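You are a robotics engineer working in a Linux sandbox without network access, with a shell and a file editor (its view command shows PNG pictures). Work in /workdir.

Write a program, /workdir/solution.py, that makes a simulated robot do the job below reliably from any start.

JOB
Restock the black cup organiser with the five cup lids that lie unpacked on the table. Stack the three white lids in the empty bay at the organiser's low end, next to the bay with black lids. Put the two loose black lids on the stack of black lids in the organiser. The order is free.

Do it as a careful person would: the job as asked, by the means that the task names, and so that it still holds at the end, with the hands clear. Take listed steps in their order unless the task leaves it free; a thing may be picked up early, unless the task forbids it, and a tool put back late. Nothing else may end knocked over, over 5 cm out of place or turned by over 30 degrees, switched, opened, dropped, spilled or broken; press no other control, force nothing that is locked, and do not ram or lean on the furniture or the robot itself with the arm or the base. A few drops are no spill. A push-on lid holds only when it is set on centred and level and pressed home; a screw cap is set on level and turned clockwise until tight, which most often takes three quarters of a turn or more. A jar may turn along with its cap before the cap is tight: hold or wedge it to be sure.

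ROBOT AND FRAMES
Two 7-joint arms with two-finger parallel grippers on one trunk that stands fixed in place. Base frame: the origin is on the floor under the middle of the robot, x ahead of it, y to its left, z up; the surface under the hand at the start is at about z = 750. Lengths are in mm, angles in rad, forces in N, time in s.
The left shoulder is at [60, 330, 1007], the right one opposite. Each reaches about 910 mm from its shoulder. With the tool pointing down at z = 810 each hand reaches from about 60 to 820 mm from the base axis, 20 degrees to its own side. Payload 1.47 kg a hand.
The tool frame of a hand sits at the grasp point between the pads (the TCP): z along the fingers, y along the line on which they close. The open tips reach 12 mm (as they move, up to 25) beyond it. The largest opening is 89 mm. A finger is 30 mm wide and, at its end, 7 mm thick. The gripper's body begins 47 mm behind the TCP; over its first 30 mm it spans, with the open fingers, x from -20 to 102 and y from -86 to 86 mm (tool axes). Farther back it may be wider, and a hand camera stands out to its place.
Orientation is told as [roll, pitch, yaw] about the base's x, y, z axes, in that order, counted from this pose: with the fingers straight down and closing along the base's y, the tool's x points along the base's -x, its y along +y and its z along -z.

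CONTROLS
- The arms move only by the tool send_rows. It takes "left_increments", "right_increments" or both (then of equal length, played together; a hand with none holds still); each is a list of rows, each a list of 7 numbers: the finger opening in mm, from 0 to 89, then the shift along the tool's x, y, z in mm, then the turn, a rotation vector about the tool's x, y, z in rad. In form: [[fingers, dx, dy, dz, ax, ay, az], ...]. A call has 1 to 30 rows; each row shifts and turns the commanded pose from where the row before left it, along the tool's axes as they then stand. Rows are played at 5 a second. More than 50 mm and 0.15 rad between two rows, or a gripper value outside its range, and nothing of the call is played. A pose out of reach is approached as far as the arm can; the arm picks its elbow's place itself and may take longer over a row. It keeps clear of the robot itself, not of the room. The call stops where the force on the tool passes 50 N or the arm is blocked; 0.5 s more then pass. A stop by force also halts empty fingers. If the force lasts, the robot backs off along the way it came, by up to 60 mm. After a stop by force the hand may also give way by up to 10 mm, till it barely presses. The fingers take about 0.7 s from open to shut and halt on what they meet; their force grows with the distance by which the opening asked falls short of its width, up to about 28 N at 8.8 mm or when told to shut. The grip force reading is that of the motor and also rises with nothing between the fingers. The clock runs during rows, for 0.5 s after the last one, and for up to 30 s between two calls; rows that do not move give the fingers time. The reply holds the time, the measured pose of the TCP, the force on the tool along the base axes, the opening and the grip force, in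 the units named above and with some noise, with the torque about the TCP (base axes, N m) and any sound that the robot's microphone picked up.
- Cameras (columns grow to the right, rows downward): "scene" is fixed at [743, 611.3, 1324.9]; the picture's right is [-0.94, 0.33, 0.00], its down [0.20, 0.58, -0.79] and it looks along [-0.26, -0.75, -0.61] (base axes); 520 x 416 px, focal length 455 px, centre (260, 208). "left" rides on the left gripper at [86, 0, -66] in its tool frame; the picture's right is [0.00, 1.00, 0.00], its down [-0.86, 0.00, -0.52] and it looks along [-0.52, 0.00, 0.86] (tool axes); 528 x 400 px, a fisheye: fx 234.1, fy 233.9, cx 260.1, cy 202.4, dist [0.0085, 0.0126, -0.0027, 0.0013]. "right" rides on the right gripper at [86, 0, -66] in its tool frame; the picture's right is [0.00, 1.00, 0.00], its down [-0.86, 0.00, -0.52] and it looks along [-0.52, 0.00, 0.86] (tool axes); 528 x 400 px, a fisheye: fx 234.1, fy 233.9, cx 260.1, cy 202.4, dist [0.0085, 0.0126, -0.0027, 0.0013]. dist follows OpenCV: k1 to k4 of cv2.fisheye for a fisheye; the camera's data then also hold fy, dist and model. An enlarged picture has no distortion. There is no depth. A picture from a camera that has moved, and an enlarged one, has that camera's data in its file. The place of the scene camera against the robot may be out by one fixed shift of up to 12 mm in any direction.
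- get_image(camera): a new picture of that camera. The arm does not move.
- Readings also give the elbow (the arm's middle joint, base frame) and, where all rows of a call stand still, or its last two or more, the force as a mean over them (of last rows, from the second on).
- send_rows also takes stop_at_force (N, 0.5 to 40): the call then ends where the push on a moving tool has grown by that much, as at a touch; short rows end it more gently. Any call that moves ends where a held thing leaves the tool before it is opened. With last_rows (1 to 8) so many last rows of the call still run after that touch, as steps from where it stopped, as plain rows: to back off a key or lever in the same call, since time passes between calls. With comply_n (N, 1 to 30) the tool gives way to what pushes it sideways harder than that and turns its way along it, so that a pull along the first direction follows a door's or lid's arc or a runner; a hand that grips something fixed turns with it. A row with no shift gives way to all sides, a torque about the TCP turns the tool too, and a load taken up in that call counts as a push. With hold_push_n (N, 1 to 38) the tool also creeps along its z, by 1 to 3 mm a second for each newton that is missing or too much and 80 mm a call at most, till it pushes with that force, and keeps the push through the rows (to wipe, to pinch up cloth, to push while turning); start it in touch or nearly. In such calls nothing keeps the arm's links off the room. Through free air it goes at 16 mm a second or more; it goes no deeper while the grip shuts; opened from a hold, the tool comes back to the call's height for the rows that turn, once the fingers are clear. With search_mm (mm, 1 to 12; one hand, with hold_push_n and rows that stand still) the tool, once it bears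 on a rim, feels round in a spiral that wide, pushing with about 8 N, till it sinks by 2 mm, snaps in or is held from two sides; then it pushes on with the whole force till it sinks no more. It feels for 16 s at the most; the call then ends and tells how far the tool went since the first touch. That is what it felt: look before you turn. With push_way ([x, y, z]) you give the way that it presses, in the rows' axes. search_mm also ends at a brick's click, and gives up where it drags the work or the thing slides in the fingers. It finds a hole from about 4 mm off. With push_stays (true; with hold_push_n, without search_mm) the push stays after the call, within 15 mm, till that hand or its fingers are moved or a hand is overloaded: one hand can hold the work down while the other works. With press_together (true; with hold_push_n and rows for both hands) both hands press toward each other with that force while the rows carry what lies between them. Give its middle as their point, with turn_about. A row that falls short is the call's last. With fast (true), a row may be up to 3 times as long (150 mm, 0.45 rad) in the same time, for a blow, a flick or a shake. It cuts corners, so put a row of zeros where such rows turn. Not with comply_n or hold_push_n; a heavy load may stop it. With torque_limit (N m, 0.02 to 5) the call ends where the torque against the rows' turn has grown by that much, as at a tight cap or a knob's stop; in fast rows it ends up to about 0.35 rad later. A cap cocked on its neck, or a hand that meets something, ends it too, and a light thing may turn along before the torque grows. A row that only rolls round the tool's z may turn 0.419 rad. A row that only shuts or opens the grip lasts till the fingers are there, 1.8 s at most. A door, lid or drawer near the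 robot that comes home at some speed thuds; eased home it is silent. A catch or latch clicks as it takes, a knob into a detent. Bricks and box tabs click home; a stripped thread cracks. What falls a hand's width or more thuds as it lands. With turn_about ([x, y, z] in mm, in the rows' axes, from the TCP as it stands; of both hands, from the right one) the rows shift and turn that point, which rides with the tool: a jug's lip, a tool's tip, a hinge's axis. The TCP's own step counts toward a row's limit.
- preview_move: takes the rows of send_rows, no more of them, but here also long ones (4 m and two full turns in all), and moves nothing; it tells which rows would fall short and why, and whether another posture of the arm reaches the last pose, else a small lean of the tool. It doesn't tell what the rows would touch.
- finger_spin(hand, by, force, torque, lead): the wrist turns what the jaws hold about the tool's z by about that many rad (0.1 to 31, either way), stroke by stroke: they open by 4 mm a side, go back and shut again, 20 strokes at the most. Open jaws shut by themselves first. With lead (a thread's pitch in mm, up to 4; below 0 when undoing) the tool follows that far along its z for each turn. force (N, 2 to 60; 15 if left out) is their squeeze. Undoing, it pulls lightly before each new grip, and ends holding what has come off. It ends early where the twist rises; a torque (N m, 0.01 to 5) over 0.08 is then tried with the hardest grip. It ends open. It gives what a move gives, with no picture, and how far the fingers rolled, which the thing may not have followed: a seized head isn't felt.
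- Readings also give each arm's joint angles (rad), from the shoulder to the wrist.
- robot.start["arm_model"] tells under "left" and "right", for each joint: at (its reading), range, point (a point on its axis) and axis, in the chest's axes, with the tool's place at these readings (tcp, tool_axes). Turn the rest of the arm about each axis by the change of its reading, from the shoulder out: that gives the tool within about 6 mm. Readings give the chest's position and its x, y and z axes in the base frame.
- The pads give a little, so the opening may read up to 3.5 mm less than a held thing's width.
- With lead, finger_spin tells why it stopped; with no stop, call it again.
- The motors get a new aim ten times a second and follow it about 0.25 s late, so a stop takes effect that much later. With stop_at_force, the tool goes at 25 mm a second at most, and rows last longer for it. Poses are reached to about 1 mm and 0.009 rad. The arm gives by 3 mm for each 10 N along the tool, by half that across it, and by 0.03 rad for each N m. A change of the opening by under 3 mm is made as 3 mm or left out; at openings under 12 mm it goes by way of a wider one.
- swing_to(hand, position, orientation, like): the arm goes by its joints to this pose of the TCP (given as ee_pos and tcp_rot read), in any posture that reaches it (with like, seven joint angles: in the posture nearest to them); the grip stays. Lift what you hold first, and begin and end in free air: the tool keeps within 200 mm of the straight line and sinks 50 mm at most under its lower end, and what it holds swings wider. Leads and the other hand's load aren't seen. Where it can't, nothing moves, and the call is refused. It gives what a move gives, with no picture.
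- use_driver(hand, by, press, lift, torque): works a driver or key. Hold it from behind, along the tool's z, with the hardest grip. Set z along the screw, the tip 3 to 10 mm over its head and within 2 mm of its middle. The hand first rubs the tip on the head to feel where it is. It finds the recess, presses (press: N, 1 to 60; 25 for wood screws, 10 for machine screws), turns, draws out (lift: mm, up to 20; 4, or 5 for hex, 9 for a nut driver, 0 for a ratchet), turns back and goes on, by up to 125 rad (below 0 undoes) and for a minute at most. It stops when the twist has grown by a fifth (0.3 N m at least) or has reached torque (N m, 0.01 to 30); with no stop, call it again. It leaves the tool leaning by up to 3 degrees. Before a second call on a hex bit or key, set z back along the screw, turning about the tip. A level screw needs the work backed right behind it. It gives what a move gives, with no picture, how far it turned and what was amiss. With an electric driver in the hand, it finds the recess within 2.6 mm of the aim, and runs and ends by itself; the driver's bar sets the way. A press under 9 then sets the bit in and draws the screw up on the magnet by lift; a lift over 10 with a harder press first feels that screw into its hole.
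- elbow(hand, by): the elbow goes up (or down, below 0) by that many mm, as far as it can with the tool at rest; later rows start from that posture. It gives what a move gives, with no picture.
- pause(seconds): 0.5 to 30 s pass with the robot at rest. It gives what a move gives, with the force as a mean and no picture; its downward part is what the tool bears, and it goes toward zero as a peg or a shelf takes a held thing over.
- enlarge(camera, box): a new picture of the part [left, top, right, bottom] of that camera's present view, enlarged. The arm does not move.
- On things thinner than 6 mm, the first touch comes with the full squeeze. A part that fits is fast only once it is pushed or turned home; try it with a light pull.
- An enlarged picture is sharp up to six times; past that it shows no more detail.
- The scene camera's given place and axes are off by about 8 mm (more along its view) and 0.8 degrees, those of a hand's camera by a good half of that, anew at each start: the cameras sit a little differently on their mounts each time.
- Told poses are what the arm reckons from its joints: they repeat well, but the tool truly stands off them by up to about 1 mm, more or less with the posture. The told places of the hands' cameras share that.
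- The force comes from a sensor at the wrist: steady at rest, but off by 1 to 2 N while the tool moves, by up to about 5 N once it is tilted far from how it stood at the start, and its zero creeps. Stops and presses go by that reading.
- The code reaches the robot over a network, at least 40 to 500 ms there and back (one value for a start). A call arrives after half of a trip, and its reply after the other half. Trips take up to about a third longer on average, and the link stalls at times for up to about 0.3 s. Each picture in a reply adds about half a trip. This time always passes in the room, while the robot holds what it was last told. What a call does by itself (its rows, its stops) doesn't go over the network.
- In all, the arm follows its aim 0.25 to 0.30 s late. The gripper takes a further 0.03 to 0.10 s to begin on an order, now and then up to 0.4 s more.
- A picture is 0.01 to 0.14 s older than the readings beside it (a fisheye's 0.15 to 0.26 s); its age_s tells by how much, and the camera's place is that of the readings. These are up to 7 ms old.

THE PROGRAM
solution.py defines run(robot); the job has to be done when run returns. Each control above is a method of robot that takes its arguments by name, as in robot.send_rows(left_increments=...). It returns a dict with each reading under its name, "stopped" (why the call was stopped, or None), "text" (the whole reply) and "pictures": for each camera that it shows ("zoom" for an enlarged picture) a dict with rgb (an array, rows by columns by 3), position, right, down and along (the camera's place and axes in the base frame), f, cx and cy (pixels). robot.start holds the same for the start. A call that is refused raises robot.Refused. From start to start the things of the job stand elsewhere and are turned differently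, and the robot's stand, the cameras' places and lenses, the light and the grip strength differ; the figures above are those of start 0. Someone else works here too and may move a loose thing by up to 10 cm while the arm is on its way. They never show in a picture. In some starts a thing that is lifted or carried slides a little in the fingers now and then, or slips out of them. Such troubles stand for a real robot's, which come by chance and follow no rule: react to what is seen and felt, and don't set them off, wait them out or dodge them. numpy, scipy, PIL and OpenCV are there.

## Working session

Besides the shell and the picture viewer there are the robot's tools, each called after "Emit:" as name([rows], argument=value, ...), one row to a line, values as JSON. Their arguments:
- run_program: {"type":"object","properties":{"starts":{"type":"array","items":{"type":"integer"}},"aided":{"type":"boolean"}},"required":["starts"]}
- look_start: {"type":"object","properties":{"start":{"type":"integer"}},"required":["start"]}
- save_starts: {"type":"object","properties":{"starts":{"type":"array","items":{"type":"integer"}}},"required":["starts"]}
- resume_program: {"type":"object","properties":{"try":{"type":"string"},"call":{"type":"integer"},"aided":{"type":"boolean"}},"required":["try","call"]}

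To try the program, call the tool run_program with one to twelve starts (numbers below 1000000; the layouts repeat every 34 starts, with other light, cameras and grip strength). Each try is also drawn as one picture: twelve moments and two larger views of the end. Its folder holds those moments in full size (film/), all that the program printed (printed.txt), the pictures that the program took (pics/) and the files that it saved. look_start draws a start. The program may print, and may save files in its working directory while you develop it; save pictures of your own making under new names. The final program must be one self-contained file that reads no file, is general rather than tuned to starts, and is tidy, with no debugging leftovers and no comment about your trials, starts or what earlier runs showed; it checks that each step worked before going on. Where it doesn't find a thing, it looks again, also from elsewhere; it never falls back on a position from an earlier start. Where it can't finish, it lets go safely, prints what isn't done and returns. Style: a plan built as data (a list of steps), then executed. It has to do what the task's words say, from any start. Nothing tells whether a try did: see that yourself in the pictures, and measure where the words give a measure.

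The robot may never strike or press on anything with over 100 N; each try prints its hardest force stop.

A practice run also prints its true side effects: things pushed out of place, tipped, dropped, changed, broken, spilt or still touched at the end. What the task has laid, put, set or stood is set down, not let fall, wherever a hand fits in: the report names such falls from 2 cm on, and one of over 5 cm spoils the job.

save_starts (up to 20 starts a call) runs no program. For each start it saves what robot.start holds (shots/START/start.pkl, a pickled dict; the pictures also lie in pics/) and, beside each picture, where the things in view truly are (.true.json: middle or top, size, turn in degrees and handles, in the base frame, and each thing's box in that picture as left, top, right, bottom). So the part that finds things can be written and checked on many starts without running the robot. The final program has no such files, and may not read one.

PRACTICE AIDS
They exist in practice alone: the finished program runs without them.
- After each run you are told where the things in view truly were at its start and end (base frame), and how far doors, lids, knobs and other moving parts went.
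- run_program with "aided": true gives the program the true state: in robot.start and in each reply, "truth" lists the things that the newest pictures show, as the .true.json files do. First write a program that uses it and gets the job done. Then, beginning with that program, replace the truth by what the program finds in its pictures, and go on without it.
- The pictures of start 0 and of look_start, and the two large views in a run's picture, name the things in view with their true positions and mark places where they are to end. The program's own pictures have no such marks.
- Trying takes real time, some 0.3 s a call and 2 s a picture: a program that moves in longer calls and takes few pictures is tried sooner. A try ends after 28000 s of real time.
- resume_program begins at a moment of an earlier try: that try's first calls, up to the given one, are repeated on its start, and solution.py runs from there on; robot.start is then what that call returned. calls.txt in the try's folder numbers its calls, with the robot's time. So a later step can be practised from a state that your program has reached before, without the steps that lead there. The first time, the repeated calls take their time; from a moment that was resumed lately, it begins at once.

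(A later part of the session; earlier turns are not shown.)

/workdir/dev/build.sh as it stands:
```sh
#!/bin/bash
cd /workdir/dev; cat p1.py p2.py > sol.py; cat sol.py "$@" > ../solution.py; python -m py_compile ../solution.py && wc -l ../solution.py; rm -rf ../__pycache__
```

```bash
cd /workdir; sed -n 300,480p dev/p1.py; cat dev/shim.py; cat dev/lg.sh
```

```text
def fit_lid(views, lid, where, slack, reaches=(4, 2.5, 1.5)):
    """Fit a lid to the views; `slack` tells how unsure its place, its height and its tilt are."""
    def curves(place):
        return [curve for view in views for curve in lid_curves(view, place, lid.colour, where)]
    fit = fit_edges(curves, [*lid.foot, *lid.tilt], np.array(slack)[[0, 0, 1, 2, 2]], reaches)
    return Lid(lid.colour, fit.values[:3], fit.values[3:], fit.match * min(1.0, fit.seen / 0.8))


def lid_candidates(view):
    """Places on the table under the camera where edges run as the outline of a lid would."""
    span, margin, fine, pitch = max(view.origin[2] - TABLE, 160.0), 90.0, 1.5, 3.0
    corner = view.origin[:2] - span - margin
    tones, seen = view.sample(at_height(corner + grid(*[np.arange(0, 2 * (span + margin), fine)] * 2), TABLE))
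    seen = cv2.erode(seen.astype(np.uint8), np.ones((5, 5), np.uint8))
    flow = edge_flow(tones) * seen
    offsets, directions = grid(*[np.arange(-span, span, pitch)] * 2), compass(32)
    feet = at_height(view.origin[:2] + offsets, TABLE)
    cells = np.rint((silhouette(view.origin, feet, directions) - corner) / fine).astype(int).clip(0, len(seen) - 1)
    i, j = cells[..., 0], cells[..., 1]
    score = (flow[i, j] * (directions @ [1, -1j]) ** 2).real.sum(-1) / np.maximum(seen[i, j].sum(-1), 24)
    return feet[(score == maximum_filter(score, int(60 / pitch))) & (score > 0.5) & (length(offsets) < span)]


def wall_tone(view, foot):
    """The brightness of a lid's side wall against the bright parts of the picture; its top may glare."""
    near = AROUND[np.argsort(AROUND @ (view.origin - foot)[:2])[-40:]]
    return np.median(view.sample(foot + at_height(43.0 * near, 9.0)[None])[0][..., 0]) / view.bright


def sip_hole(view, foot):
    """The middle of the dark hole in a white lid, or None if it doesn't show."""
    offsets = grid(*[np.arange(-42, 42, 0.5)] * 2)
    points = foot + at_height(offsets, LID_FACE)
    tones, seen = view.sample(points)
    tone, top = tones[..., 0], length(offsets) < 36
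    smooth = np.where(top, cv2.GaussianBlur(tone, (0, 0), 3), np.inf)
    darkest, white = np.unravel_index(smooth.argmin(), smooth.shape), np.median(tone[top])
    if not seen[top].all() or smooth[darkest] > 0.6 * white:
        return None
    weight = np.maximum(0.8 * white - tone, 0) * (length(offsets - offsets[darkest]) < 9)
    hole = (points * weight[..., None]).sum((0, 1)) / weight.sum()
    return hole if abs(length(hole[:2] - foot[:2]) - SIP_HOLE_RADIUS) < 4 else None


def sight_lids(view):
    """The lids that lie on the table under the camera."""
    lids = []
    for foot in lid_candidates(view):
        colour = "white" if wall_tone(view, foot) > 0.3 else "black"
        ray = (foot - view.origin) / (foot - view.origin)[2]  # a camera not yet measured misjudges the height
        lid = max((fit_lid([view], Lid(colour, foot + rise * ray), "table", (10, 8, FIXED)) for rise in (0, -12, 12)),
                  key=lambda lid: lid.match)
        if lid.match > 0.45 and (colour == "black" or sip_hole(view, lid.foot) is not None):
            lids.append(lid)
    return lids


def fit_mount(views):
    """Remount the views so that the white lids' sip holes agree; gives the mount and the misses in pixels."""
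    holes, sightings = [], []
    for view in views:
        for lid in sight_lids(view):
            if lid.colour == "white":
                hole = sip_hole(view, lid.foot)
                if all(length(hole[:2] - known) > 30 for known in holes):
                    holes.append(hole[:2])
                sightings.append((view, length(hole[:2] - holes).argmin(), unit(view.local(hole))))
    slack = np.array([0.008] * 3 + [5.0] * 3)

    def misses(values):
        for view in views:
            view.remount(values[:6])
        places = at_height(values[6:].reshape(-1, 2), TABLE + LID_FACE)
        return np.array([(unit(view.local(places[k])) - ray) * view.picture["f"] for view, k, ray in sightings])

    values = np.r_[np.zeros(6), np.ravel(holes)]
    for loss in ("soft_l1", "cauchy"):
        values = least_squares(lambda v: np.r_[misses(v).ravel() / 0.3, v[:6] / slack], values, loss=loss).x
    return values[:6], length(misses(values).reshape(-1, 3))


def top_in_bay(views, organiser, colour):
    """The best fit of a lid that lies about level in the bay of that colour."""
    guesses = [Lid(colour, organiser.to_base([BAYS[colour][0], BAYS[colour][1] + y, z]))
               for y in (-27, -18, -9, 0, 10) for z in np.arange(BAY_FLOOR, WALL_TOP, 12)]
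    return best_fit(views, [(lid, "bay") for lid in guesses], lambda lid: organiser.to_local(lid.foot)[0] > 46)


def stray_candidates(views, organiser, colour):
    """Lids at any tilt round the front of that bay whose outlines would run along edges of the pictures."""
    feet = organiser.to_base(grid(np.arange(-48, 49, 8), BAYS[colour][1] + np.arange(-80, 81, 8),
                                  np.arange(TABLE + 12, WALL_TOP + 9, 8)))
    tilts = grid(*[np.arange(-1.2, 1.21, 0.15)] * 2)
    scores = np.zeros(tilts.shape[:2] + feet.shape[:3])
    for view in views:
        flow = gaussian_filter(edge_flow(view.tones) * view.clear, 2.5)
        for k in zip(*np.nonzero(length(tilts) < 1.3)):
            axes = tipped(tilts[k])
            eye, level = view.origin @ axes, feet @ axes
            pixels = view.project(at_height(silhouette(eye, level, compass(20)), level[..., 2:]) @ axes.T)
            along = unit(np.roll(pixels, 1, -2) - np.roll(pixels, -1, -2)) @ [1, 1j]
            cells = np.rint(pixels[..., ::-1]).astype(int).clip(0, np.subtract(flow.shape, 1))
            from_above = unit(eye - level)[..., 2] > 0.3
            scores[k] += (flow[cells[..., 0], cells[..., 1]] * along ** 2).real.mean(-1) * from_above
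    return [Lid(colour, feet[tuple(peak[2:])], tilts[tuple(peak[:2])]) for peak in highest_peaks(scores, 3, 12)]


def lid_on_wall(views, organiser, colour):
    """The best fit of a lid that lies on the wall in front of that bay, or leans on it or on its corner."""
    level = [Lid(colour, organiser.to_base([x, BAYS[colour][1] + y, WALL_TOP]))
             for x in (5, 17, 29, 41) for y in (-12, 0, 12)]
    guesses = [(lid, where) for lid in stray_candidates(views, organiser, colour) + level
               for where in ("astray", "bay")]  # black on black shows only its crown

    def on_wall(lid):
        highest = lid.foot[2] + LID_RADIUS * np.sin(length(lid.tilt))
        return organiser.to_local(lid.foot)[0] < 50 and highest > NOTCHES[colour][2] - 6
    return best_fit(views, guesses, on_wall)


def best_fit(views, guesses, allowed):
    fits = [fit_lid(views, fit_lid(views, lid, where, (8, 10, 0.15), (8, 4, 2)), where, (6, 8, 0.1))
            for lid, where in guesses]
    return max(filter(allowed, fits), key=lambda lid: lid.match, default=guesses[0][0])


# ---------------------------------------------------------------- finding the organiser

RIM_POINTS, RIM_TANGENTS = along_path(RIM, 4.0)


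def fit_organiser(views, organiser, reaches=(6, 3, 1.5)):
    def curves(place):
        trial = Organiser(place)
        return [Curve(view, trial.to_base(RIM_POINTS), RIM_TANGENTS @ trial.axes.T, 1) for view in views]
    return fit_edges(curves, organiser.place, [10, 10, 0.05], reaches)


def fit_view_by_view(views, organiser):
    """The mean of the fits to the single views; a camera not yet measured makes these differ."""
    fits = [fit_organiser([view], organiser, (12, 8, 5, 3, 2)) for view in views]
    seen = np.array([fit.seen + 1e-6 for fit in fits])
    weights = seen * [fit.match + 1e-6 for fit in fits]
    return Fit(np.average([fit.values for fit in fits], 0, weights ** 2), seen.mean(), weights.sum() / seen.sum())


def search_organiser(views):
    """Slide the rim over the table; try the places where it is much darker just inside it than just outside."""
    cell, yaws = 4.0, np.arange(-0.6, 0.61, 0.05)
    plane = grid(np.arange(250, 950, cell), np.arange(-500, 500, cell))
    probes = [(np.array([0, y, 802]), np.array([1, 0, 0])) for y in (-110, -80, -40, -15, 15, 40, 80, 110)]
    probes += [(np.array([x, 127 * side, 802 + 0.45 * x]), np.array([0, -side, 0]))
               for x in (15, 55, 95, 135) for side in (-1, 1)]
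    darkness = {}
    for z in {point[2] for point, _ in probes}:
        samples = [(view.bright, *view.sample(at_height(plane, z))) for view in views]
        total = sum(seen * np.log(0.15 / np.clip(tones[..., 0] / bright, 0.03, 0.4)) for bright, tones, seen in samples)
        darkness[z] = total / np.maximum(sum(seen for *_, seen in samples), 1)

    def darkness_at(point, yaw):
        return np.roll(darkness[point[2]], -np.rint((turn([0, 0, yaw]) @ point)[:2] / cell).astype(int), (0, 1))

    def contrast(yaw):
        steps = [darkness_at(point + 8 * inward, yaw) - darkness_at(point - 8 * inward, yaw)
                 for point, inward in probes]
        return cv2.GaussianBlur(sum(steps), (0, 0), 1.5)

    scores = np.array([contrast(yaw) for yaw in yaws])
    guesses = [Organiser([*plane[i, j], yaws[k]]) for k, i, j in highest_peaks(scores, (9, 5, 5), 24)]
    return max((fit_view_by_view(views, guess) for guess in guesses), key=lambda fit: fit.seen * fit.match)


# ======== development shim
import pickle, traceback, time as _time
np.set_printoptions(precision=1, suppress=True, linewidth=200)
_LOG, _TXT, _S = [], [], {'truth': None, 'clock': 0, 'tag': '', 'calls': 0, 'fit': Lid('white', np.zeros(3))}
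def _say(*a): _TXT.append('%4.0f #%d ' % (_S['clock'], _S['calls']) + ' '.join(('%.2f' % x) if isinstance(x, float) else str(x) for x in a))
def _true(p):
    T = [t for t in (_S['truth'] or []) if t['name'] == 'cup lid']
    if not T: return np.full(3, np.nan), -1
    t = min(T, key=lambda t: length(np.array(t['centre']) - [0, 0, 8.5] - p)); return np.array(t['centre']) - [0, 0, 8.5], t['tilt']
class _Proxy:
    def __init__(s, r): s.r = r; s.start = r.start; s.Refused = r.Refused
    def get_image(s, camera):
        x = s.r.get_image(camera=camera); _S['truth'] = x.get('truth'); _S['calls'] += 1; return x
    def swing_to(s, **k):
        x = s.r.swing_to(**k); _S['clock'] = x['clock']; _S['calls'] += 1; _say('   swing', k['hand'], np.array(x[k['hand'] + '_joint angles'])); return x
    def send_rows(s, **k):
        x = s.r.send_rows(**k); _S['clock'] = x['clock']; _S['calls'] += 1
        extra = [l for l in x['text'].split('\n') if not l.startswith(('left', 'right', 'chest', 'clock', 'truth', 'stopped'))]
        h = 'left' if 'left_increments' in k else 'right'
        extra += [l for l in x['text'].split('\n') if 'out of reach' in l]
        _S['jmax'] = np.maximum(_S.get('jmax', 0), np.abs(x[h + '_joint angles']))
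        if (x['stopped'] and not (_S['tag'] == 'touch' and 'as was asked' in x['stopped'])) or extra: _say('   stop', h, x[h + '_ee_pos'], x[h + '_contact_force'], ('touch' if 'as was asked' in (x['stopped'] or '') else (x['stopped'] or '')[15:75]), str(extra)[:200] if extra else '')
        return x
def _wrap(cls, name, after=None, before=None):
    f = getattr(cls, name)
    def g(*a, **k):
        old = _S['tag']
        if cls is Restocker: _S['tag'] = name
        if before: before(*a)
        try: r = f(*a, **k)
        except Trouble as e:
            if not getattr(e, 'said', 0): _say('TROUBLE in', name, e); e.said = 1
            raise
        finally: _S['tag'] = old
        if after: after(r, *a)
        return r
    setattr(cls, name, g)
    for st in PLAN:
        if st.action is f: st.action = g
def _look(v, h): _LOG.append(dict(tag=_S['tag'], side=h.side, pic=v.picture, truth=_S['truth'], mount=h.mount, call=_S['calls'], pitch=h.pitch, state={k: x for k, x in h.state.items() if k.startswith(h.side)}))
_wrap(Hand, 'look', _look)
_wrap(Hand, 'set_fingers', lambda r, h, o: _say('   fingers', float(o), h.read('opening'), h.read('finger_force'), 'tip', h.here().tip, 'closeup', float(_S['fit'].match), _S['fit'].foot - h.here().tip) if 0 < o < 85 else None)
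_wrap(Restocker, 'calibrate', lambda r, j, s: _say('cal', s, j.hands[s].mount * [57, 57, 57, 1, 1, 1], 'org', j.organiser.place * [1, 1, 57], [(l.colour[0], l.foot.round().astype(int).tolist(), round(float(l.match), 2)) for l in j.lids]))
_wrap(Restocker, 'centre_over', lambda r, j, h, l, p: _say('  centre i%d' % (len(_LOG) - 1), 'step', (r[0].foot - l.foot)[:2], 'err', (r[0].foot - _true(r[0].foot)[0])[:2], float(r[0].match)))
_wrap(Restocker, 'pick', before=lambda j, h, l, p: _say('pick', h.side, l.colour, l.foot, 'yaw', float(p.yaw), 'pitch', float(p.pitch), 'room', float(room(p, j.organiser, []))))
def _load(r, j, h):
    p = h.here(); t, tilt = _true(p.tip); _say('  load i%d' % (len(_LOG) - 1), (_S['fit'].foot - p.tip) @ tipped(p.tilt), 'true', (t - p.tip) @ tipped(p.tilt), 'tilt', tilt, 'fit', (np.array(_S['fit'].tilt) - p.tilt) * 57, float(_S['fit'].match), 'lean', p.tilt * 57, h.read('opening'), h.read('finger_force'))
_wrap(Restocker, 'check_load', _load)
_fit_lid = fit_lid
def fit_lid(*a, **k):
    _S['fit'] = _fit_lid(*a, **k); return _S['fit']
def _insp(r, j, c):
    t = j.stacks[c].top
    _say('inspect i%d' % (len(_LOG) - 1), c, 'org', j.organiser.place * [1, 1, 57], r, 'n', j.stacks[c].count, *((t.foot, np.array(t.tilt) * 57, float(t.match), 'err', t.foot - _true(t.foot)[0], 'tilt', _true(t.foot)[1]) if t else ('empty',)))
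_wrap(Restocker, 'inspect', _insp)
_wrap(Restocker, 'lower', before=lambda j, h, p, e: _say('  lower', h.side, p.tip, 'yaw', float(p.yaw), 'pitch', float(p.pitch), 'room', float(room(p, j.organiser, []))))
def _sv0(j, c, lo): _S['n0'] = len(_LOG)
_wrap(Restocker, 'survey', lambda r, j, c, lo: _say('survey', r, len(_LOG) - _S['n0'], [(l.colour[0], l.foot.round().astype(int).tolist(), round(float(l.match), 2)) for l in j.lids]) if len(_LOG) > _S['n0'] else None, _sv0)
_wrap(Restocker, 'touch', lambda r, j, h, p, l, *a: _say('  touch %.1f' % r, 'seen %.1f' % l.foot[2], 'true', _true(l.foot)[0][2], 'tilt', np.array(l.tilt) * 57, float(l.match), 'pitch', float(p.pitch), *a))
_wrap(Restocker, 'rescue', lambda r, j, c, *a: _say('rescue', c, r))
_wrap(Restocker, 'reseat', lambda r, j, c: _say('  swept RESEAT', j.stacks[c].by_hand))
_wrap(Restocker, 'sweep_in', lambda r, j, h, c: _say('  swept'))
_wrap(Restocker, 'grasp', before=lambda j, h, l, p, z: _say('  grasp stray', h.side, 'yaw', float(p.yaw), 'pitch', float(p.pitch), 'room', float(room(p, j.organiser, []))) if z > 820 else None)
_lid_on_wall = lid_on_wall
def lid_on_wall(v, o, c):
    l = _lid_on_wall(v, o, c); c = l.foot + 8.5 * l.up() - [0, 0, 8.5]; _say('  wall i%d' % (len(_LOG) - 1), o.to_local(l.foot), np.array(l.tilt) * 57, float(l.match), 'err', c - _true(c)[0], _true(c)[1]); return l
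for _n in ('fill', 'recover'): _wrap(Restocker, _n)
_run = run
def run(robot):
    t0 = _time.time()
    try: _run(_Proxy(robot))
    except Exception: _say(traceback.format_exc()); print(traceback.format_exc()[-250:])
    finally:
        _say('end; real', _time.time() - t0, 'jmax', _S.get('jmax'))
        pickle.dump(_LOG, open('log.pkl', 'wb')); open('log.txt', 'w').write('\n'.join(_TXT) + '\n')
#!/bin/bash
# condensed log of stack events
for r in "$@"; do echo "== $r"; grep -E "INJECT|grasp stray|swept|TROUBLE|touch [0-9]|inspect i|Trace" /workdir/runs/$r/log.txt | python3 -c "
import sys,re
t=''
for l in sys.stdin:
    w=l.split(); n=lambda s:[float(x) for x in re.findall(r'-?\d+\.?\d*',s)]
    if w[2]=='touch':
        if t: print(t,end='; ')
        v=n(l[l.index('touch'):]); t='%s t%.1f(%.0f,%.0f)'%(w[0],v[0],v[3],v[4])+(' DRAG' if len(v)>7 else '')
    elif w[2]=='inspect':
        r=re.search(r'(True|False) n (\w+)',l); print(t or w[0],w[4][0],r[1][0]+r[2],'tl'+w[-1] if r[1]=='True' and w[-1]!='empty' else '',end='; '); t=''
    else:
        if t: print(t,end='; '); t=''
        print(w[0],re.sub(r'the (left|right) arm was stopped.*left the to.*','SLIP',' '.join(w[2:])).replace('TROUBLE in ','!').replace('grasp stray','GRASP')[:52],end='; ')
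print()"; done
```

```bash
cd /workdir; ls runs | tail -20; cut -c1-230 runs/035_start111/log.txt | head -70
```

```text
031_start59
031_start62
031_start63
031_start66
032_start100
032_start101
032_start102
032_start103
032_start104
032_start105
032_start106
032_start107
032_start108
032_start109
032_start110
032_start111
033_start100
034_start105
035_start111
036_start105
 152 #20 cal right [-0.2 -0.7  0.1  1.4 -0.7  2.6] org [590.7 -40.9  -0.3] [('w', [328, -198, 745], 0.89), ('w', [486, 141, 750], 0.98), ('b', [591, -260, 749], 0.97)]
 189 #39 cal left [-0.5  0.3 -0.4 -8.7  2.6  6. ] org [589.7 -41.8   0.4] [('w', [486, 142, 749], 0.89), ('b', [651, 156, 750], 0.73), ('w', [329, -198, 748], 0.96), ('b', [591, -260, 749], 0.97)]
 222 #51   touch 753.1 seen 753.0 true 752.50 tilt [-0.2  0.8] 0.98 pitch 0.11
 222 #51 inspect i19 white org [589.8 -41.5   0.1] True n 1 [649.6  18.6 753. ] [0. 0.] 0.97 err [-0.4  0.6  0.5] tilt 0
 240 #59    fingers 80.00 82.40 7.10 tip [649.4  19.  763.7] closeup 0.97 [  0.2  -0.4 -10.7]
 242 #60   lower left [649.6  18.6 763.3] yaw 0.56 pitch 0.07 room 3.25
 247 #63    stop left [649.1, 18.0, 777.8] [-0.2, -0.1, -0.2] touch 
 251 #65   swept RESEAT 1
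 275 #79   touch 753.2 seen 752.3 true 752.50 tilt [-0.4  0.2] 0.98 pitch 0.11
 275 #79 inspect i21 white org [589.8 -41.7   0. ] True n 1 [650.1  18.7 753. ] [0. 0.] 0.98 err [0.1 0.7 0.5] tilt 0
 275 #79 pick left white [485.6 141.6 750. ] yaw 0.58 pitch 0.14 room 64.18
 281 #83   centre i22 step [-0.4 -0.4] err [-0.8  0.2] 0.85
 293 #91    fingers 80.00 82.90 7.50 tip [485.3 141.1 760.2] closeup 0.66 [  0.5   0.1 -10.9]
 296 #94   load i24 [-1.5 -2.2 -8. ] true [  0.5  -0.4 -10. ] tilt 0 fit [3.3 0.4] 0.31 lean [-0.2 -0.2] 82.90 8.40
 304 #95   lower left [650.8  19.8 768.2] yaw 0.56 pitch 0.14 room 6.82
 305 #96    stop left [649.3, 18.2, 827.8] [0.1, 0.3, -0.5] touch 
 305 #96 TROUBLE in lower the lid met something on its way down
 310 #99   lower left [469.7  -1.7 760.3] yaw 0.57 pitch 0.14 room 80.65
 317 #102    stop left [467.8, -2.7, 774.9] [0.0, 0.1, -0.2] touch 
 344 #117   touch 753.3 seen 752.8 true 752.50 tilt [0.  0.3] 0.98 pitch 0.11
 344 #117 inspect i26 white org [590.1 -41.   -0. ] True n 1 [650.4  18.9 753. ] [0. 0.] 0.97 err [-0.6  0.9  0.5] tilt 0
 344 #117 pick left white [469.7  -1.7 750. ] yaw 0.57 pitch 0.11 room 80.19
 349 #121   centre i27 step [ 0.2 -0.4] err [-0.1 -0.1] 0.75
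 363 #130    fingers 80.00 82.90 7.80 tip [469.3  -2.  760.2] closeup 0.84 [  0.3   0.2 -10.2]
 366 #133   load i29 [  0.4   0.1 -10.5] true [  0.8   0.  -10. ] tilt 1 fit [-0.9 -0.4] 0.67 lean [-0.1  0.2] 82.90 9.50
 373 #134   lower left [650.2  18.8 769.4] yaw 0.56 pitch 0.11 room 6.90
 382 #138    stop left [649.6, 17.9, 784.9] [-0.1, 0.6, -0.4] touch 
 410 #154   touch 759.3 seen 758.3 true 758.50 tilt [-1.1 -0. ] 0.98 pitch 0.11
 410 #154 inspect i31 white org [590.1 -41.   -0. ] True n 2 [650.8  18.4 759. ] [-0.  0.] 0.98 err [-0.2  0.4  0.5] tilt 0
 410 #154 pick left white [ 328.8 -198.3  750. ] yaw 0.50 pitch 0.07 room 208.36
 416 #158   centre i32 step [-0.8  0.6] err [-0.   0.3] 0.97
 430 #167    fingers 80.00 82.90 7.80 tip [ 328.4 -198.   760.8] closeup 0.69 [ -0.4  -0.2 -10.6]
 434 #170   load i34 [  0.1  -0.3 -10.9] true [  0.7  -1.  -10.3] tilt 0 fit [-1.1 -1. ] 0.72 lean [-0.1  0.1] 82.90 7.10
 441 #171   lower left [650.8  18.6 775.6] yaw 0.51 pitch 0.07 room 8.21
 448 #174    stop left [650.2, 18.0, 791.5] [0.1, 0.2, 0.4] touch 
 480 #193   touch 765.8 seen 765.3 true 765.50 tilt [-0.1  0.3] 0.99 pitch 0.11
 480 #193 inspect i36 white org [590.  -41.3   0. ] True n 3 [650.7  18.5 765. ] [-0. -0.] 0.99 err [-0.3  0.5 -0.5] tilt 1
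 511 #209   touch 783.4 seen 781.0 true 782.50 tilt [-0.   0.4] 0.71 pitch 0.00
 511 #209 inspect i38 black org [590.3 -40.8  -0.2] True n 6 [ 647.  -112.4  783. ] [ 0. -0.] 0.50 err [1.  0.6 0.5] tilt 0
 511 #209 pick right black [ 591.1 -260.5  750. ] yaw -0.82 pitch 0.00 room 29.91
 518 #214   centre i39 step [0.  1.6] err [0.1 1.1] 0.59
 528 #220    fingers 80.00 83.20 9.50 tip [ 591.4 -259.4  760.5] closeup 0.69 [  0.3   0.7 -10.5]
 533 #224   load i41 [  0.8  -0.6 -11.2] true [ -0.1  -1.2 -10.1] tilt 0 fit [1.4 0.8] 0.63 lean [-0. -0.] 83.20 9.30
 540 #225   lower right [ 646.6 -112.1  799.8] yaw -0.80 pitch 0.00 room 4.57
 550 #231    stop right [647.2, -112.1, 814.2] [-0.5, 0.0, 0.7] touch 
 579 #250   touch 788.9 seen 787.1 true 789.50 tilt [0.1 0.1] 0.74 pitch 0.00
 579 #250 inspect i43 black org [590.2 -40.8  -0.1] True n 7 [ 647.9 -111.9  789. ] [ 0. -0.] 0.50 err [ 0.9  1.1 -0.5] tilt 0
 579 #250 pick left black [650.5 156.5 750. ] yaw 4.31 pitch 0.00 room 15.62
 595 #256   centre i44 step [-0.1  0.4] err [-0.6  0.9] 0.63
 608 #265    fingers 80.00 82.10 5.80 tip [650.3 157.  761.1] closeup 0.64 [  0.2  -0.5 -12.4]
 614 #268   lower left [470.3  -0.5 760.3] yaw 4.31 pitch 0.00 room 49.78
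 624 #274    stop left [470.8, -1.1, 775.3] [-0.1, 0.5, 0.1] touch 
 628 #276 pick right black [470.3  -0.5 750. ] yaw -0.72 pitch 0.00 room 65.43
 641 #281   centre i46 step [ 0.3 -0.6] err [-0.4  0.9] 0.65
 652 #288    fingers 80.00 82.90 8.20 tip [470.8  -1.5 760.8] closeup 0.75 [ -0.6   1.3 -11. ]
 655 #291   load i48 [  0.5  -0.  -11.8] true [ -0.5  -0.5 -10.9] tilt 1 fit [0.9 0.2] 0.68 lean [-0.4 -0.1] 82.90 8.10
 662 #292   lower right [ 647.6 -111.9  806. ] yaw -0.74 pitch 0.00 room 3.88
 672 #298    stop right [647.8, -112.0, 820.8] [-0.5, 0.1, 0.4] touch 
 700 #317   touch 795.1 seen 793.3 true 794.50 tilt [0.4 0.2] 0.76 pitch 0.00
 700 #317 inspect i50 black org [590.4 -40.6  -0.2] True n 8 [ 648.5 -111.2  795. ] [ 0. -0.] 0.50 err [0.5 0.8 0.5] tilt 0
 730 #332   touch 765.6 seen 764.9 true 765.50 tilt [-1.4 -0.4] 0.99 pitch 0.11
 730 #332 inspect i52 white org [590.  -41.4  -0.1] True n 3 [650.5  18.2 765. ] [-0. -0.] 0.94 err [-0.5  0.2 -0.5] tilt 1
 736 #334 end; real 811.67 jmax [0.7 1.1 0.9 3.  0.6 1.6 2.8]
```

```bash
cd /workdir; dev/build.sh shim.py
```

```text
1233 ../solution.py
```

Emit:
run_program(starts=[100,101,103,104,105,107,111], aided=true)

```text
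start 100: the program ran to its end; ended at 571 s after 327 calls; force stops 0; side effects: none; picture: runs/037_start100/film.png
truly, at the start (base frame, mm): cup lid middle [608.0, 152.0, 758.0], turned 27.0 degrees; front left organiser bay top [746.0, 13.0, 753.0], turned -90.0 degrees; cup lid middle [538.0, 8.0, 758.0], turned 7.0 degrees; cup lid middle [466.0, -170.0, 758.0], turned -23.0 degrees; cup lid middle [707.0, -254.0, 758.0], turned -10.0 degrees; cup lid middle [749.0, 146.0, 758.0], turned 179.0 degrees; cup lid middle [746.0, -113.0, 785.0], turned 30.0 degrees; cup lid middle [746.0, -113.0, 791.0], turned 120.0 degrees; wooden tray middle [528.0, 336.0, 758.0], turned -90.0 degrees; plastic bag middle [530.0, 348.0, 765.0]
truly, at the end (base frame, mm): cup lid middle [746.0, 21.0, 767.0], turned 30.0 degrees; front left organiser bay top [746.0, 13.0, 753.0], turned -90.0 degrees; cup lid middle [746.0, 21.0, 761.0], turned 8.0 degrees; cup lid middle [746.0, 21.0, 773.0], turned -19.0 degrees; cup lid middle [750.0, -113.0, 797.0], turned -14.0 degrees; front right organiser bay top [745.0, -113.0, 753.0], turned -90.0 degrees; cup lid middle [750.0, -113.0, 804.0], turned -180.0 degrees; cup lid middle [749.0, -113.0, 761.0], turned 30.0 degrees; cup lid middle [749.0, -113.0, 767.0], turned 120.0 degrees; cup lid middle [749.0, -113.0, 773.0], turned -150.0 degrees; cup lid middle [749.0, -113.0, 779.0], turned -60.0 degrees; cup lid middle [749.0, -113.0, 785.0], turned 30.0 degrees; cup lid middle [749.0, -113.0, 791.0], turned 120.0 degrees; plastic bag middle [530.0, 348.0, 765.0]; wooden tray middle [528.0, 336.0, 758.0], turned -90.0 degrees
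stack the white lids: the left arm was stopped: stopped in row 5 (left hand): the held thing left the tool; the commanded pose is now the measured one
All five lids are stacked.

start 101: the program ran to its end; ended at 502 s after 306 calls; force stops 0; side effects: none; picture: runs/037_start101/film.png
truly, at the start (base frame, mm): cup lid middle [540.0, 199.0, 758.0], turned 179.0 degrees; front left organiser bay top [696.0, 63.0, 753.0], turned -90.0 degrees; cup lid middle [489.0, 42.0, 758.0], turned -58.0 degrees; cup lid middle [361.0, -100.0, 758.0], turned 8.0 degrees; cup lid middle [512.0, -293.0, 758.0], turned -105.0 degrees; cup lid middle [723.0, 234.0, 758.0], turned 100.0 degrees; cup lid middle [696.0, -63.0, 785.0], turned 30.0 degrees; cup lid middle [696.0, -63.0, 791.0], turned 120.0 degrees; plastic bag middle [480.0, 398.0, 765.0]; wooden tray middle [478.0, 386.0, 758.0], turned -90.0 degrees; paper cup middle [876.0, -63.0, 923.0], turned 112.0 degrees; paper cup middle [876.0, -63.0, 907.0], turned 157.0 degrees; paper cup middle [876.0, -63.0, 892.0], turned -158.0 degrees; paper cup middle [876.0, -63.0, 876.0], turned -113.0 degrees; cup organiser middle [785.0, 8.0, 818.0], turned -90.0 degrees
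truly, at the end (base frame, mm): cup lid middle [699.0, 72.0, 768.0], turned -177.0 degrees; front left organiser bay top [696.0, 63.0, 753.0], turned -90.0 degrees; cup lid middle [698.0, 72.0, 774.0], turned 6.0 degrees; cup lid middle [697.0, -63.0, 797.0], turned -104.0 degrees; front right organiser bay top [695.0, -63.0, 753.0], turned -90.0 degrees; cup lid middle [697.0, -63.0, 804.0], turned 90.0 degrees; cup lid middle [697.0, -63.0, 761.0], turned 31.0 degrees; cup lid middle [697.0, -63.0, 767.0], turned 121.0 degrees; cup lid middle [697.0, -63.0, 773.0], turned -149.0 degrees; cup lid middle [697.0, -63.0, 779.0], turned -59.0 degrees; cup lid middle [697.0, -63.0, 785.0], turned 31.0 degrees; cup lid middle [697.0, -63.0, 791.0], turned 121.0 degrees; plastic bag middle [480.0, 398.0, 765.0]; wooden tray middle [478.0, 386.0, 758.0], turned -90.0 degrees
stack the white lids: the white lid has moved
stack the white lids: the white lid is not where it was
All five lids are stacked.

start 103: the program ran to its end; ended at 761 s after 404 calls; force stops 0; side effects: none; picture: runs/037_start103/film.png
truly, at the start (base frame, mm): cup lid middle [535.0, 224.0, 758.0], turned -104.0 degrees; front left organiser bay top [696.0, 113.0, 753.0], turned -90.0 degrees; cup lid middle [478.0, 78.0, 758.0], turned -119.0 degrees; cup lid middle [390.0, -128.0, 758.0], turned 168.0 degrees; cup lid middle [517.0, -261.0, 758.0], turned 152.0 degrees; front right organiser bay top [695.0, -13.0, 753.0], turned -90.0 degrees; cup lid middle [680.0, 280.0, 758.0], turned -90.0 degrees; cup lid middle [696.0, -13.0, 785.0], turned 30.0 degrees; cup lid middle [696.0, -13.0, 791.0], turned 120.0 degrees; wooden tray middle [478.0, 436.0, 758.0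], turned -90.0 degrees; plastic bag middle [480.0, 448.0, 765.0]; paper cup middle [876.0, -13.0, 923.0], turned 112.0 degrees; paper cup middle [876.0, -13.0, 907.0], turned 157.0 degrees; paper cup middle [876.0, -13.0, 892.0], turned -158.0 degrees; cup organiser middle [785.0, 58.0, 818.0], turned -90.0 degrees
truly, at the end (base frame, mm): cup lid middle [698.0, 120.0, 767.0], turned -101.0 degrees; front left organiser bay top [696.0, 113.0, 753.0], turned -90.0 degrees; cup lid middle [698.0, 120.0, 773.0], turned 169.0 degrees; cup lid middle [697.0, -12.0, 797.0], turned 147.0 degrees; front right organiser bay top [695.0, -13.0, 753.0], turned -90.0 degrees; cup lid middle [697.0, -12.0, 804.0], turned -89.0 degrees; cup lid middle [697.0, -12.0, 761.0], turned 30.0 degrees; cup lid middle [697.0, -12.0, 767.0], turned 120.0 degrees; cup lid middle [697.0, -12.0, 773.0], turned -150.0 degrees; cup lid middle [697.0, -12.0, 779.0], turned -60.0 degrees; cup lid middle [697.0, -12.0, 785.0], turned 30.0 degrees; cup lid middle [697.0, -12.0, 791.0], turned 120.0 degrees; plastic bag middle [480.0, 448.0, 765.0]; wooden tray middle [478.0, 436.0, 758.0], turned -90.0 degrees; sponge middle [385.0, -870.0, 766.0]
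stack the white lids: the left arm was stopped: stopped in row 4 (left hand): the held thing left the tool; the commanded pose is now the measured one
stack the white lids: the left arm was stopped: stopped in row 9 (left hand): the held thing left the tool; the commanded pose is now the measured one
stack the white lids: the left arm was stopped: stopped in row 4 (left hand): the held thing left the tool; the commanded pose is now the measured one
stack the black lids: the right arm was stopped: stopped in row 8 (right hand): the held thing left the tool; the commanded pose is now the measured one
All five lids are stacked.

start 104: the program ran to its end; ended at 453 s after 274 calls; force stops 0; side effects: none; picture: runs/037_start104/film.png
truly, at the start (base frame, mm): cup lid middle [516.0, 266.0, 758.0], turned 71.0 degrees; front left organiser bay top [646.0, 113.0, 753.0], turned -90.0 degrees; cup lid middle [420.0, 100.0, 758.0], turned -90.0 degrees; cup lid middle [465.0, -62.0, 758.0], turned -102.0 degrees; cup lid middle [536.0, -203.0, 758.0], turned -75.0 degrees; front right organiser bay top [645.0, -13.0, 753.0], turned -90.0 degrees; cup lid middle [666.0, 365.0, 758.0], turned -98.0 degrees; cup lid middle [646.0, -13.0, 785.0], turned 30.0 degrees; cup lid middle [646.0, -13.0, 791.0], turned 120.0 degrees; plastic bag middle [430.0, 448.0, 765.0]; wooden tray middle [428.0, 436.0, 758.0], turned -90.0 degrees; paper cup middle [826.0, -13.0, 923.0], turned 112.0 degrees; paper cup middle [826.0, -13.0, 907.0], turned 157.0 degrees; paper cup middle [826.0, -13.0, 892.0], turned -158.0 degrees; paper cup middle [826.0, -13.0, 876.0], turned -113.0 degrees; paper cup middle [826.0, 92.0, 907.0], turned 67.0 degrees
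truly, at the end (base frame, mm): cup lid middle [646.0, 122.0, 767.0], turned 66.0 degrees; front left organiser bay top [646.0, 113.0, 753.0], turned -90.0 degrees; cup lid middle [646.0, 122.0, 774.0], turned -104.0 degrees; cup lid middle [646.0, -11.0, 797.0], turned -78.0 degrees; front right organiser bay top [645.0, -13.0, 753.0], turned -90.0 degrees; cup lid middle [646.0, -11.0, 803.0], turned -100.0 degrees; cup lid middle [646.0, -11.0, 761.0], turned 30.0 degrees; cup lid middle [646.0, -11.0, 767.0], turned 120.0 degrees; cup lid middle [646.0, -11.0, 773.0], turned -150.0 degrees; cup lid middle [646.0, -11.0, 779.0], turned -60.0 degrees; cup lid middle [646.0, -11.0, 785.0], turned 30.0 degrees; cup lid middle [646.0, -11.0, 791.0], turned 120.0 degrees; plastic bag middle [430.0, 448.0, 765.0]; wooden tray middle [428.0, 436.0, 758.0], turned -90.0 degrees; paper cup middle [690.0, -820.0, 815.0], turned -70.0 degrees
All five lids are stacked.

start 105: the program ran to its end; ended at 892 s after 429 calls; force stops 0; side effects: none; picture: runs/037_start105/film.png
truly, at the start (base frame, mm): cup lid middle [560.0, 221.0, 758.0], turned -107.0 degrees; front left organiser bay top [696.0, 63.0, 753.0], turned -90.0 degrees; cup lid middle [401.0, 49.0, 758.0], turned -76.0 degrees; cup lid middle [393.0, -139.0, 758.0], turned 126.0 degrees; cup lid middle [576.0, -305.0, 758.0], turned 173.0 degrees; cup lid middle [719.0, 232.0, 758.0], turned -177.0 degrees; cup lid middle [696.0, -63.0, 785.0], turned 30.0 degrees; cup lid middle [696.0, -63.0, 791.0], turned 120.0 degrees; plastic bag middle [480.0, 398.0, 765.0]; wooden tray middle [478.0, 386.0, 758.0], turned -90.0 degrees
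truly, at the end (base frame, mm): front left organiser bay top [696.0, 63.0, 753.0], turned -90.0 degrees; cup lid middle [698.0, 70.0, 768.0], turned -77.0 degrees; cup lid middle [698.0, 70.0, 774.0], turned 126.0 degrees; cup lid middle [696.0, -62.0, 797.0], turned 170.0 degrees; front right organiser bay top [695.0, -63.0, 753.0], turned -90.0 degrees; cup lid middle [696.0, -62.0, 803.0], turned 169.0 degrees; cup lid middle [696.0, -62.0, 761.0], turned 30.0 degrees; cup lid middle [696.0, -62.0, 767.0], turned 120.0 degrees; cup lid middle [696.0, -62.0, 773.0], turned -150.0 degrees; cup lid middle [696.0, -62.0, 779.0], turned -60.0 degrees; cup lid middle [696.0, -62.0, 785.0], turned 30.0 degrees; cup lid middle [696.0, -62.0, 791.0], turned 120.0 degrees; plastic bag middle [480.0, 398.0, 765.0]; wooden tray middle [478.0, 386.0, 758.0], turned -90.0 degrees
stack the white lids: the left arm was stopped: stopped in row 3 (left hand): the held thing left the tool; the commanded pose is now the measured one
stack the white lids: the left arm was stopped: stopped in row 21 (left hand): the held thing left the tool; the commanded pose is now the measured one
stack the white lids: the left arm was stopped: stopped in row 7 (left hand): the held thing left the tool; the commanded pose is now the measured one
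All five lids are stacked.

start 107: the program ran to its end; ended at 745 s after 405 calls; force stops 0; side effects: none; picture: runs/037_start107/film.png
truly, at the start (base frame, mm): cup lid middle [528.0, 217.0, 758.0], turned -178.0 degrees; front left organiser bay top [646.0, 63.0, 753.0], turned -90.0 degrees; cup lid middle [321.0, 114.0, 758.0], turned 148.0 degrees; cup lid middle [318.0, -75.0, 758.0], turned 87.0 degrees; cup lid middle [463.0, -205.0, 758.0], turned 125.0 degrees; front right organiser bay top [646.0, -63.0, 753.0], turned -90.0 degrees; cup lid middle [658.0, 294.0, 758.0], turned 23.0 degrees; cup lid middle [646.0, -63.0, 785.0], turned 30.0 degrees; cup lid middle [646.0, -63.0, 791.0], turned 120.0 degrees; plastic bag middle [430.0, 398.0, 765.0]; wooden tray middle [428.0, 386.0, 758.0], turned -89.0 degrees; paper cup middle [826.0, 42.0, 907.0], turned 68.0 degrees; paper cup middle [826.0, 42.0, 892.0], turned 112.0 degrees; paper cup middle [826.0, 42.0, 876.0], turned 157.0 degrees; paper cup middle [826.0, 42.0, 860.0], turned -157.0 degrees; cup organiser middle [735.0, 8.0, 818.0], turned -90.0 degrees
truly, at the end (base frame, mm): front left organiser bay top [646.0, 63.0, 753.0], turned -90.0 degrees; cup lid middle [649.0, 72.0, 767.0], turned 146.0 degrees; cup lid middle [649.0, 72.0, 774.0], turned 92.0 degrees; cup lid middle [649.0, -62.0, 797.0], turned 121.0 degrees; front right organiser bay top [646.0, -63.0, 753.0], turned -90.0 degrees; cup lid middle [649.0, -62.0, 803.0], turned 28.0 degrees; cup lid middle [648.0, -62.0, 761.0], turned 30.0 degrees; cup lid middle [648.0, -62.0, 767.0], turned 120.0 degrees; cup lid middle [648.0, -62.0, 773.0], turned -150.0 degrees; cup lid middle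 [648.0, -62.0, 779.0], turned -60.0 degrees; cup lid middle [648.0, -62.0, 785.0], turned 30.0 degrees; cup lid middle [648.0, -62.0, 791.0], turned 120.0 degrees; plastic bag middle [430.0, 398.0, 765.0]; wooden tray middle [428.0, 386.0, 758.0], turned -89.0 degrees
stack the white lids: the fingers met something beside the lid
stack the white lids: the white lid is not where it was
stack the white lids: the lid met something on its way in
stack the white lids: the left arm was stopped: stopped in row 3 (left hand): the held thing left the tool; the commanded pose is now the measured one
stack the black lids: the right arm was stopped: stopped in row 1 (right hand): the held thing left the tool; the commanded pose is now the measured one
All five lids are stacked.

start 111: the program ran to its end; ended at 584 s after 311 calls; force stops 0; side effects: none; picture: runs/037_start111/film.png
truly, at the start (base frame, mm): cup lid middle [486.0, 141.0, 758.0], turned -115.0 degrees; front left organiser bay top [646.0, 13.0, 753.0], turned -90.0 degrees; cup lid middle [399.0, -15.0, 758.0], turned -8.0 degrees; cup lid middle [328.0, -198.0, 758.0], turned 147.0 degrees; cup lid middle [591.0, -260.0, 758.0], turned 156.0 degrees; cup lid middle [651.0, 156.0, 758.0], turned 167.0 degrees; cup lid middle [646.0, -113.0, 785.0], turned 30.0 degrees; cup lid middle [646.0, -113.0, 791.0], turned 120.0 degrees; plastic bag middle [430.0, 348.0, 765.0]; wooden tray middle [428.0, 336.0, 758.0], turned -90.0 degrees; paper cup middle [826.0, -113.0, 923.0], turned 112.0 degrees; paper cup middle [826.0, -113.0, 907.0], turned 157.0 degrees; paper cup middle [826.0, -113.0, 892.0], turned -158.0 degrees; paper cup middle [826.0, -113.0, 876.0], turned -113.0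 degrees; cup organiser middle [735.0, -42.0, 818.0], turned -90.0 degrees; paper cup middle [826.0, -8.0, 907.0], turned 67.0 degrees
truly, at the end (base frame, mm): cup lid middle [647.0, 22.0, 767.0], turned -116.0 degrees; front left organiser bay top [646.0, 13.0, 753.0], turned -90.0 degrees; cup lid middle [647.0, 22.0, 773.0], turned 151.0 degrees; cup lid middle [647.0, -112.0, 797.0], turned 160.0 degrees; front right organiser bay top [645.0, -113.0, 753.0], turned -90.0 degrees; cup lid middle [647.0, -112.0, 803.0], turned 156.0 degrees; cup lid middle [647.0, -112.0, 761.0], turned 29.0 degrees; cup lid middle [647.0, -112.0, 767.0], turned 119.0 degrees; cup lid middle [647.0, -112.0, 773.0], turned -151.0 degrees; cup lid middle [647.0, -112.0, 779.0], turned -61.0 degrees; cup lid middle [647.0, -112.0, 785.0], turned 29.0 degrees; cup lid middle [647.0, -112.0, 791.0], turned 119.0 degrees; plastic bag middle [430.0, 348.0, 765.0]; wooden tray middle [428.0, 336.0, 758.0], turned -90.0 degrees
stack the white lids: the left arm was stopped: stopped in row 4 (left hand): the held thing left the tool; the commanded pose is now the measured one
All five lids are stacked.
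```

```bash
cd /workdir; dev/lg.sh 037_start107 037_start105 037_start103 037_start101; grep -n -B8 -A8 "on its way in" runs/037_start107/log.txt | cut -c1-220; grep -n -B8 -A8 "beside the lid" runs/037_start107/log.txt | cut -c1-220
```

```text
== 037_start107
110 w T0 ; 127 !grasp the fingers met something beside the lid; 135 !centre_over the white lid is not where it was; 205 t753.4(-0,-0) w T1 tl0; 236 !fill the lid met something on its way in; 280 t753.6(-0,0) w T1 tl0; 343 t759.5(-2,0) w T2 tl0; 364 !fill SLIP; 392 t759.6(-1,0) w T2 tl0; 476 t765.8(-0,1) w T3 tl1; 505 t783.4(1,4) b T6 tl0; 527 !fill SLIP; 551 t783.5(1,4) b T6 tl0; 626 t789.1(0,3) b T7 tl0; 706 t794.6(0,3) b T8 tl0; 739 t766.1(-2,0) w T3 tl1; 
== 037_start105
110 w T0 ; 187 t753.7(-0,0) w T1 tl0; 262 t760.6(-1,-0) w T2 tl1; 287 !fill SLIP; 318 t760.3(-1,-0) w T2 tl1; 357 !fill SLIP; 381 t788.7(-0,0) w F2 ; 416 GRASP left yaw 0.60 pitch 0.28 room 11.10; 474 t760.3(-0,0) w T2 tl1; 505 !lower SLIP; 536 t766.1(-1,-0) w T3 tl1; 572 swept RESEAT 3; 598 t766.2(-1,1) w T3 tl0; 633 t782.3(0,2) b T6 tl0; 711 t787.5(-0,2) b T7 tl0; 850 t794.0(0,2) b T8 tl0; 886 t766.2(-1,-0) w T3 tl0; 
== 037_start103
102 w T0 ; 126 !fill SLIP; 135 w T0 ; 167 !fill SLIP; 177 w T0 ; 210 !grasp SLIP; 225 w T0 ; 307 t751.8(0,0) w T1 tl0; 374 t757.9(-1,0) w T2 tl0; 447 t764.0(-0,1) w T3 tl0; 479 t783.3(1,4) b T6 tl0; 504 !fill SLIP; 528 t783.6(1,3) b T6 tl0; 603 t789.3(0,4) b T7 tl0; 721 t795.5(0,4) b T8 tl1; 755 t763.6(-0,1) w T3 tl0; 
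== 037_start101
90 w T0 ; 149 t753.1(-2,-0) w T1 tl0; 155 !pick the white lid has moved; 158 !centre_over the white lid is not where it was; 221 t759.5(-2,1) w T2 tl1; 278 t765.5(0,2) w T3 tl0; 306 t783.0(-0,1) b T6 tl0; 363 t789.0(-0,1) b T7 tl0; 468 t795.1(-0,2) b T8 tl1; 497 t765.3(-3,-1) w T3 tl0; 
16- 166 #85   lower left [646.7  71.9 762.6] yaw 0.58 pitch 0.14 room 4.52
17- 174 #88    stop left [645.6, 70.4, 777.7] [0.4, 0.1, -0.3] touch 
18- 205 #106   touch 753.4 seen 753.0 true 752.50 tilt [-0.4 -0. ] 0.96 pitch 0.14
19- 205 #106 inspect i27 white org [590.2   8.4   0. ] True n 1 [647.1  71.4 753. ] [-0. -0.] 0.95 err [0.1 0.4 0.5] tilt 0
20- 205 #106 pick left white [321.6 114.7 750. ] yaw 0.56 pitch 0.14 room 221.89
21- 211 #110   centre i28 step [-0.7 -0.5] err [-0.1  0.3] 0.81
22- 225 #119    fingers 80.00 83.20 9.10 tip [321.7 114.5 760.6] closeup 0.72 [ -0.9  -0.  -10.4]
23- 229 #122   load i30 [-2.2 -1.3 -8.9] true [ -1.   -0.8 -10.2] tilt 0 fit [0.9 0.2] 0.51 lean [0. 0.] 83.20 8.80
24: 236 #123 TROUBLE in fill the lid met something on its way in
25- 241 #126   lower left [470.2   8.3 760.3] yaw 0.59 pitch 0.14 room 79.94
26- 251 #132    stop left [468.4, 7.7, 777.4] [0.6, -0.2, 0.3] touch 
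27- 280 #149   touch 753.6 seen 752.8 true 752.50 tilt [-0.4  0.2] 0.95 pitch 0.14
28- 280 #149 inspect i32 white org [590.4   8.5   0.1] True n 1 [647.5  71.2 753. ] [-0.  0.] 0.94 err [0.5 1.2 0.5] tilt 0
29- 280 #149 pick left white [470.2   8.3 750. ] yaw 0.58 pitch 0.14 room 80.31
30- 286 #153   centre i33 step [0.1 0.7] err [1.3 1.1] 0.82
31- 297 #160    fingers 80.00 83.50 10.60 tip [471.    9.5 760.3] closeup 0.82 [  0.1  -0.7 -10.1]
32- 300 #163   load i35 [-2.7 -1.6 -8.3] true [ -1.1  -1.6 -10. ] tilt 0 fit [0.8 0.5] 0.46 lean [-0.1  0.1] 83.50 10.10
1-   7 #3    swing left [-0.4 -0.1 -0.1  2.   0.   1.2 -2.5]
2-  12 #5    swing right [-0.4 -0.1 -0.   2.  -0.   1.2 -2.5]
3-  46 #24 cal right [  0.   -0.1   0.   -1.5   0.6 -14.2] org [591.9   8.2  -0.2] [('w', [319, -75, 746], 0.92), ('w', [322, 114, 749], 0.95), ('b', [464, -204, 751], 0.8)]
4-  92 #44 cal left [-0.3 -0.  -0.4 -1.8 -3.2 10.3] org [591.7   8.3   0. ] [('w', [320, -72, 753], 0.88), ('w', [322, 115, 748], 0.9), ('w', [528, 217, 751], 0.9), ('b', [658, 295, 748], 0.97), ('w', [324, 473, 739], 0.
5- 110 #50 inspect i19 white org [590.    8.5   0. ] True n 0 empty
6- 110 #50 pick left white [527.7 217.2 750. ] yaw 0.56 pitch 0.14 room 27.38
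7- 118 #55   centre i20 step [0.1 0.7] err [-0.3  0.9] 0.81
8- 126 #60    stop left [526.4, 216.2, 780.9] [-0.1, 0.2, 1.9] touch 
9: 127 #61 TROUBLE in grasp the fingers met something beside the lid
10- 127 #61 pick left white [527.5 217.7 750. ] yaw 1.11 pitch 0.14 room 37.32
11- 135 #67 TROUBLE in centre_over the white lid is not where it was
12- 135 #67 pick left white [540.6 159.8 750. ] yaw 0.41 pitch 0.14 room 15.79
13- 143 #73   centre i23 step [0.2 0.3] err [-0.3  1.1] 0.83
14- 155 #80    fingers 80.00 83.20 9.40 tip [541.3 160.  760.4] closeup 0.89 [  1.5   0.4 -11. ]
15- 159 #84   load i25 [-1.6 -0.7 -8.9] true [ -1.   -0.  -10.4] tilt 0 fit [0.8 0.8] 0.54 lean [-0.1  0.1] 83.20 9.80
16- 166 #85   lower left [646.7  71.9 762.6] yaw 0.58 pitch 0.14 room 4.52
17- 174 #88    stop left [645.6, 70.4, 777.7] [0.4, 0.1, -0.3] touch 
```

```bash
cd /workdir; ls runs/037_start107; sed -n 118,127p runs/037_start107/calls.txt | cut -c1-330; grep -c "" runs/037_start107/calls.txt; grep -h "stop " runs/037_start*/log.txt | grep -v " touch $" | cut -c1-200 | head -20
```

```text
calls.txt
film
film.png
log.pkl
log.txt
pics
printed.txt
solution.py
118 223.1 s send_rows
119 224.7 s send_rows
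120 226.4 s send_rows
121 228.8 s send_rows
122 229.1 s get_image
123 235.9 s send_rows
124 237.5 s send_rows
125 239.4 s send_rows
126 241.0 s send_rows
127 243.3 s send_rows
405
 176 #98    stop left [606.7, 19.4, 836.1] [0.9, -0.2, -0.1] 5 (left hand): the held thing left the tool; the commanded p 
 126 #62    stop left [558.5, 120.4, 836.1] [-0.2, 0.2, 0.4] 4 (left hand): the held thing left the tool; the commanded p 
 167 #88    stop left [598.6, 120.1, 835.8] [0.0, -0.1, 0.2] 9 (left hand): the held thing left the tool; the commanded p 
 210 #114    stop left [586.0, 125.3, 813.9] [-0.5, -0.1, 0.5] 4 (left hand): the held thing left the tool; the commanded p 
 504 #267    stop right [560.1, -12.9, 837.0] [0.0, -0.4, -0.2] 8 (right hand): the held thing left the tool; the commanded  
 287 #137    stop left [572.9, 69.7, 835.7] [0.2, 0.0, 0.0] 3 (left hand): the held thing left the tool; the commanded p 
 357 #175    stop left [656.6, 69.4, 836.0] [0.2, 0.1, -0.2] 21 (left hand): the held thing left the tool; the commanded  
 505 #247    stop left [695.9, 69.6, 812.7] [0.8, 0.3, -0.1] 7 (left hand): the held thing left the tool; the commanded p 
 364 #197    stop left [385.8, -22.7, 821.4] [0.5, -0.1, -0.6] 3 (left hand): the held thing left the tool; the commanded p 
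 527 #287    stop right [468.7, -189.1, 816.4] [-0.3, 0.1, -0.6] 1 (right hand): the held thing left the tool; the commanded  
 119 #61    stop left [508.7, 21.2, 836.8] [-0.2, 0.0, -0.3] 4 (left hand): the held thing left the tool; the commanded p 
```

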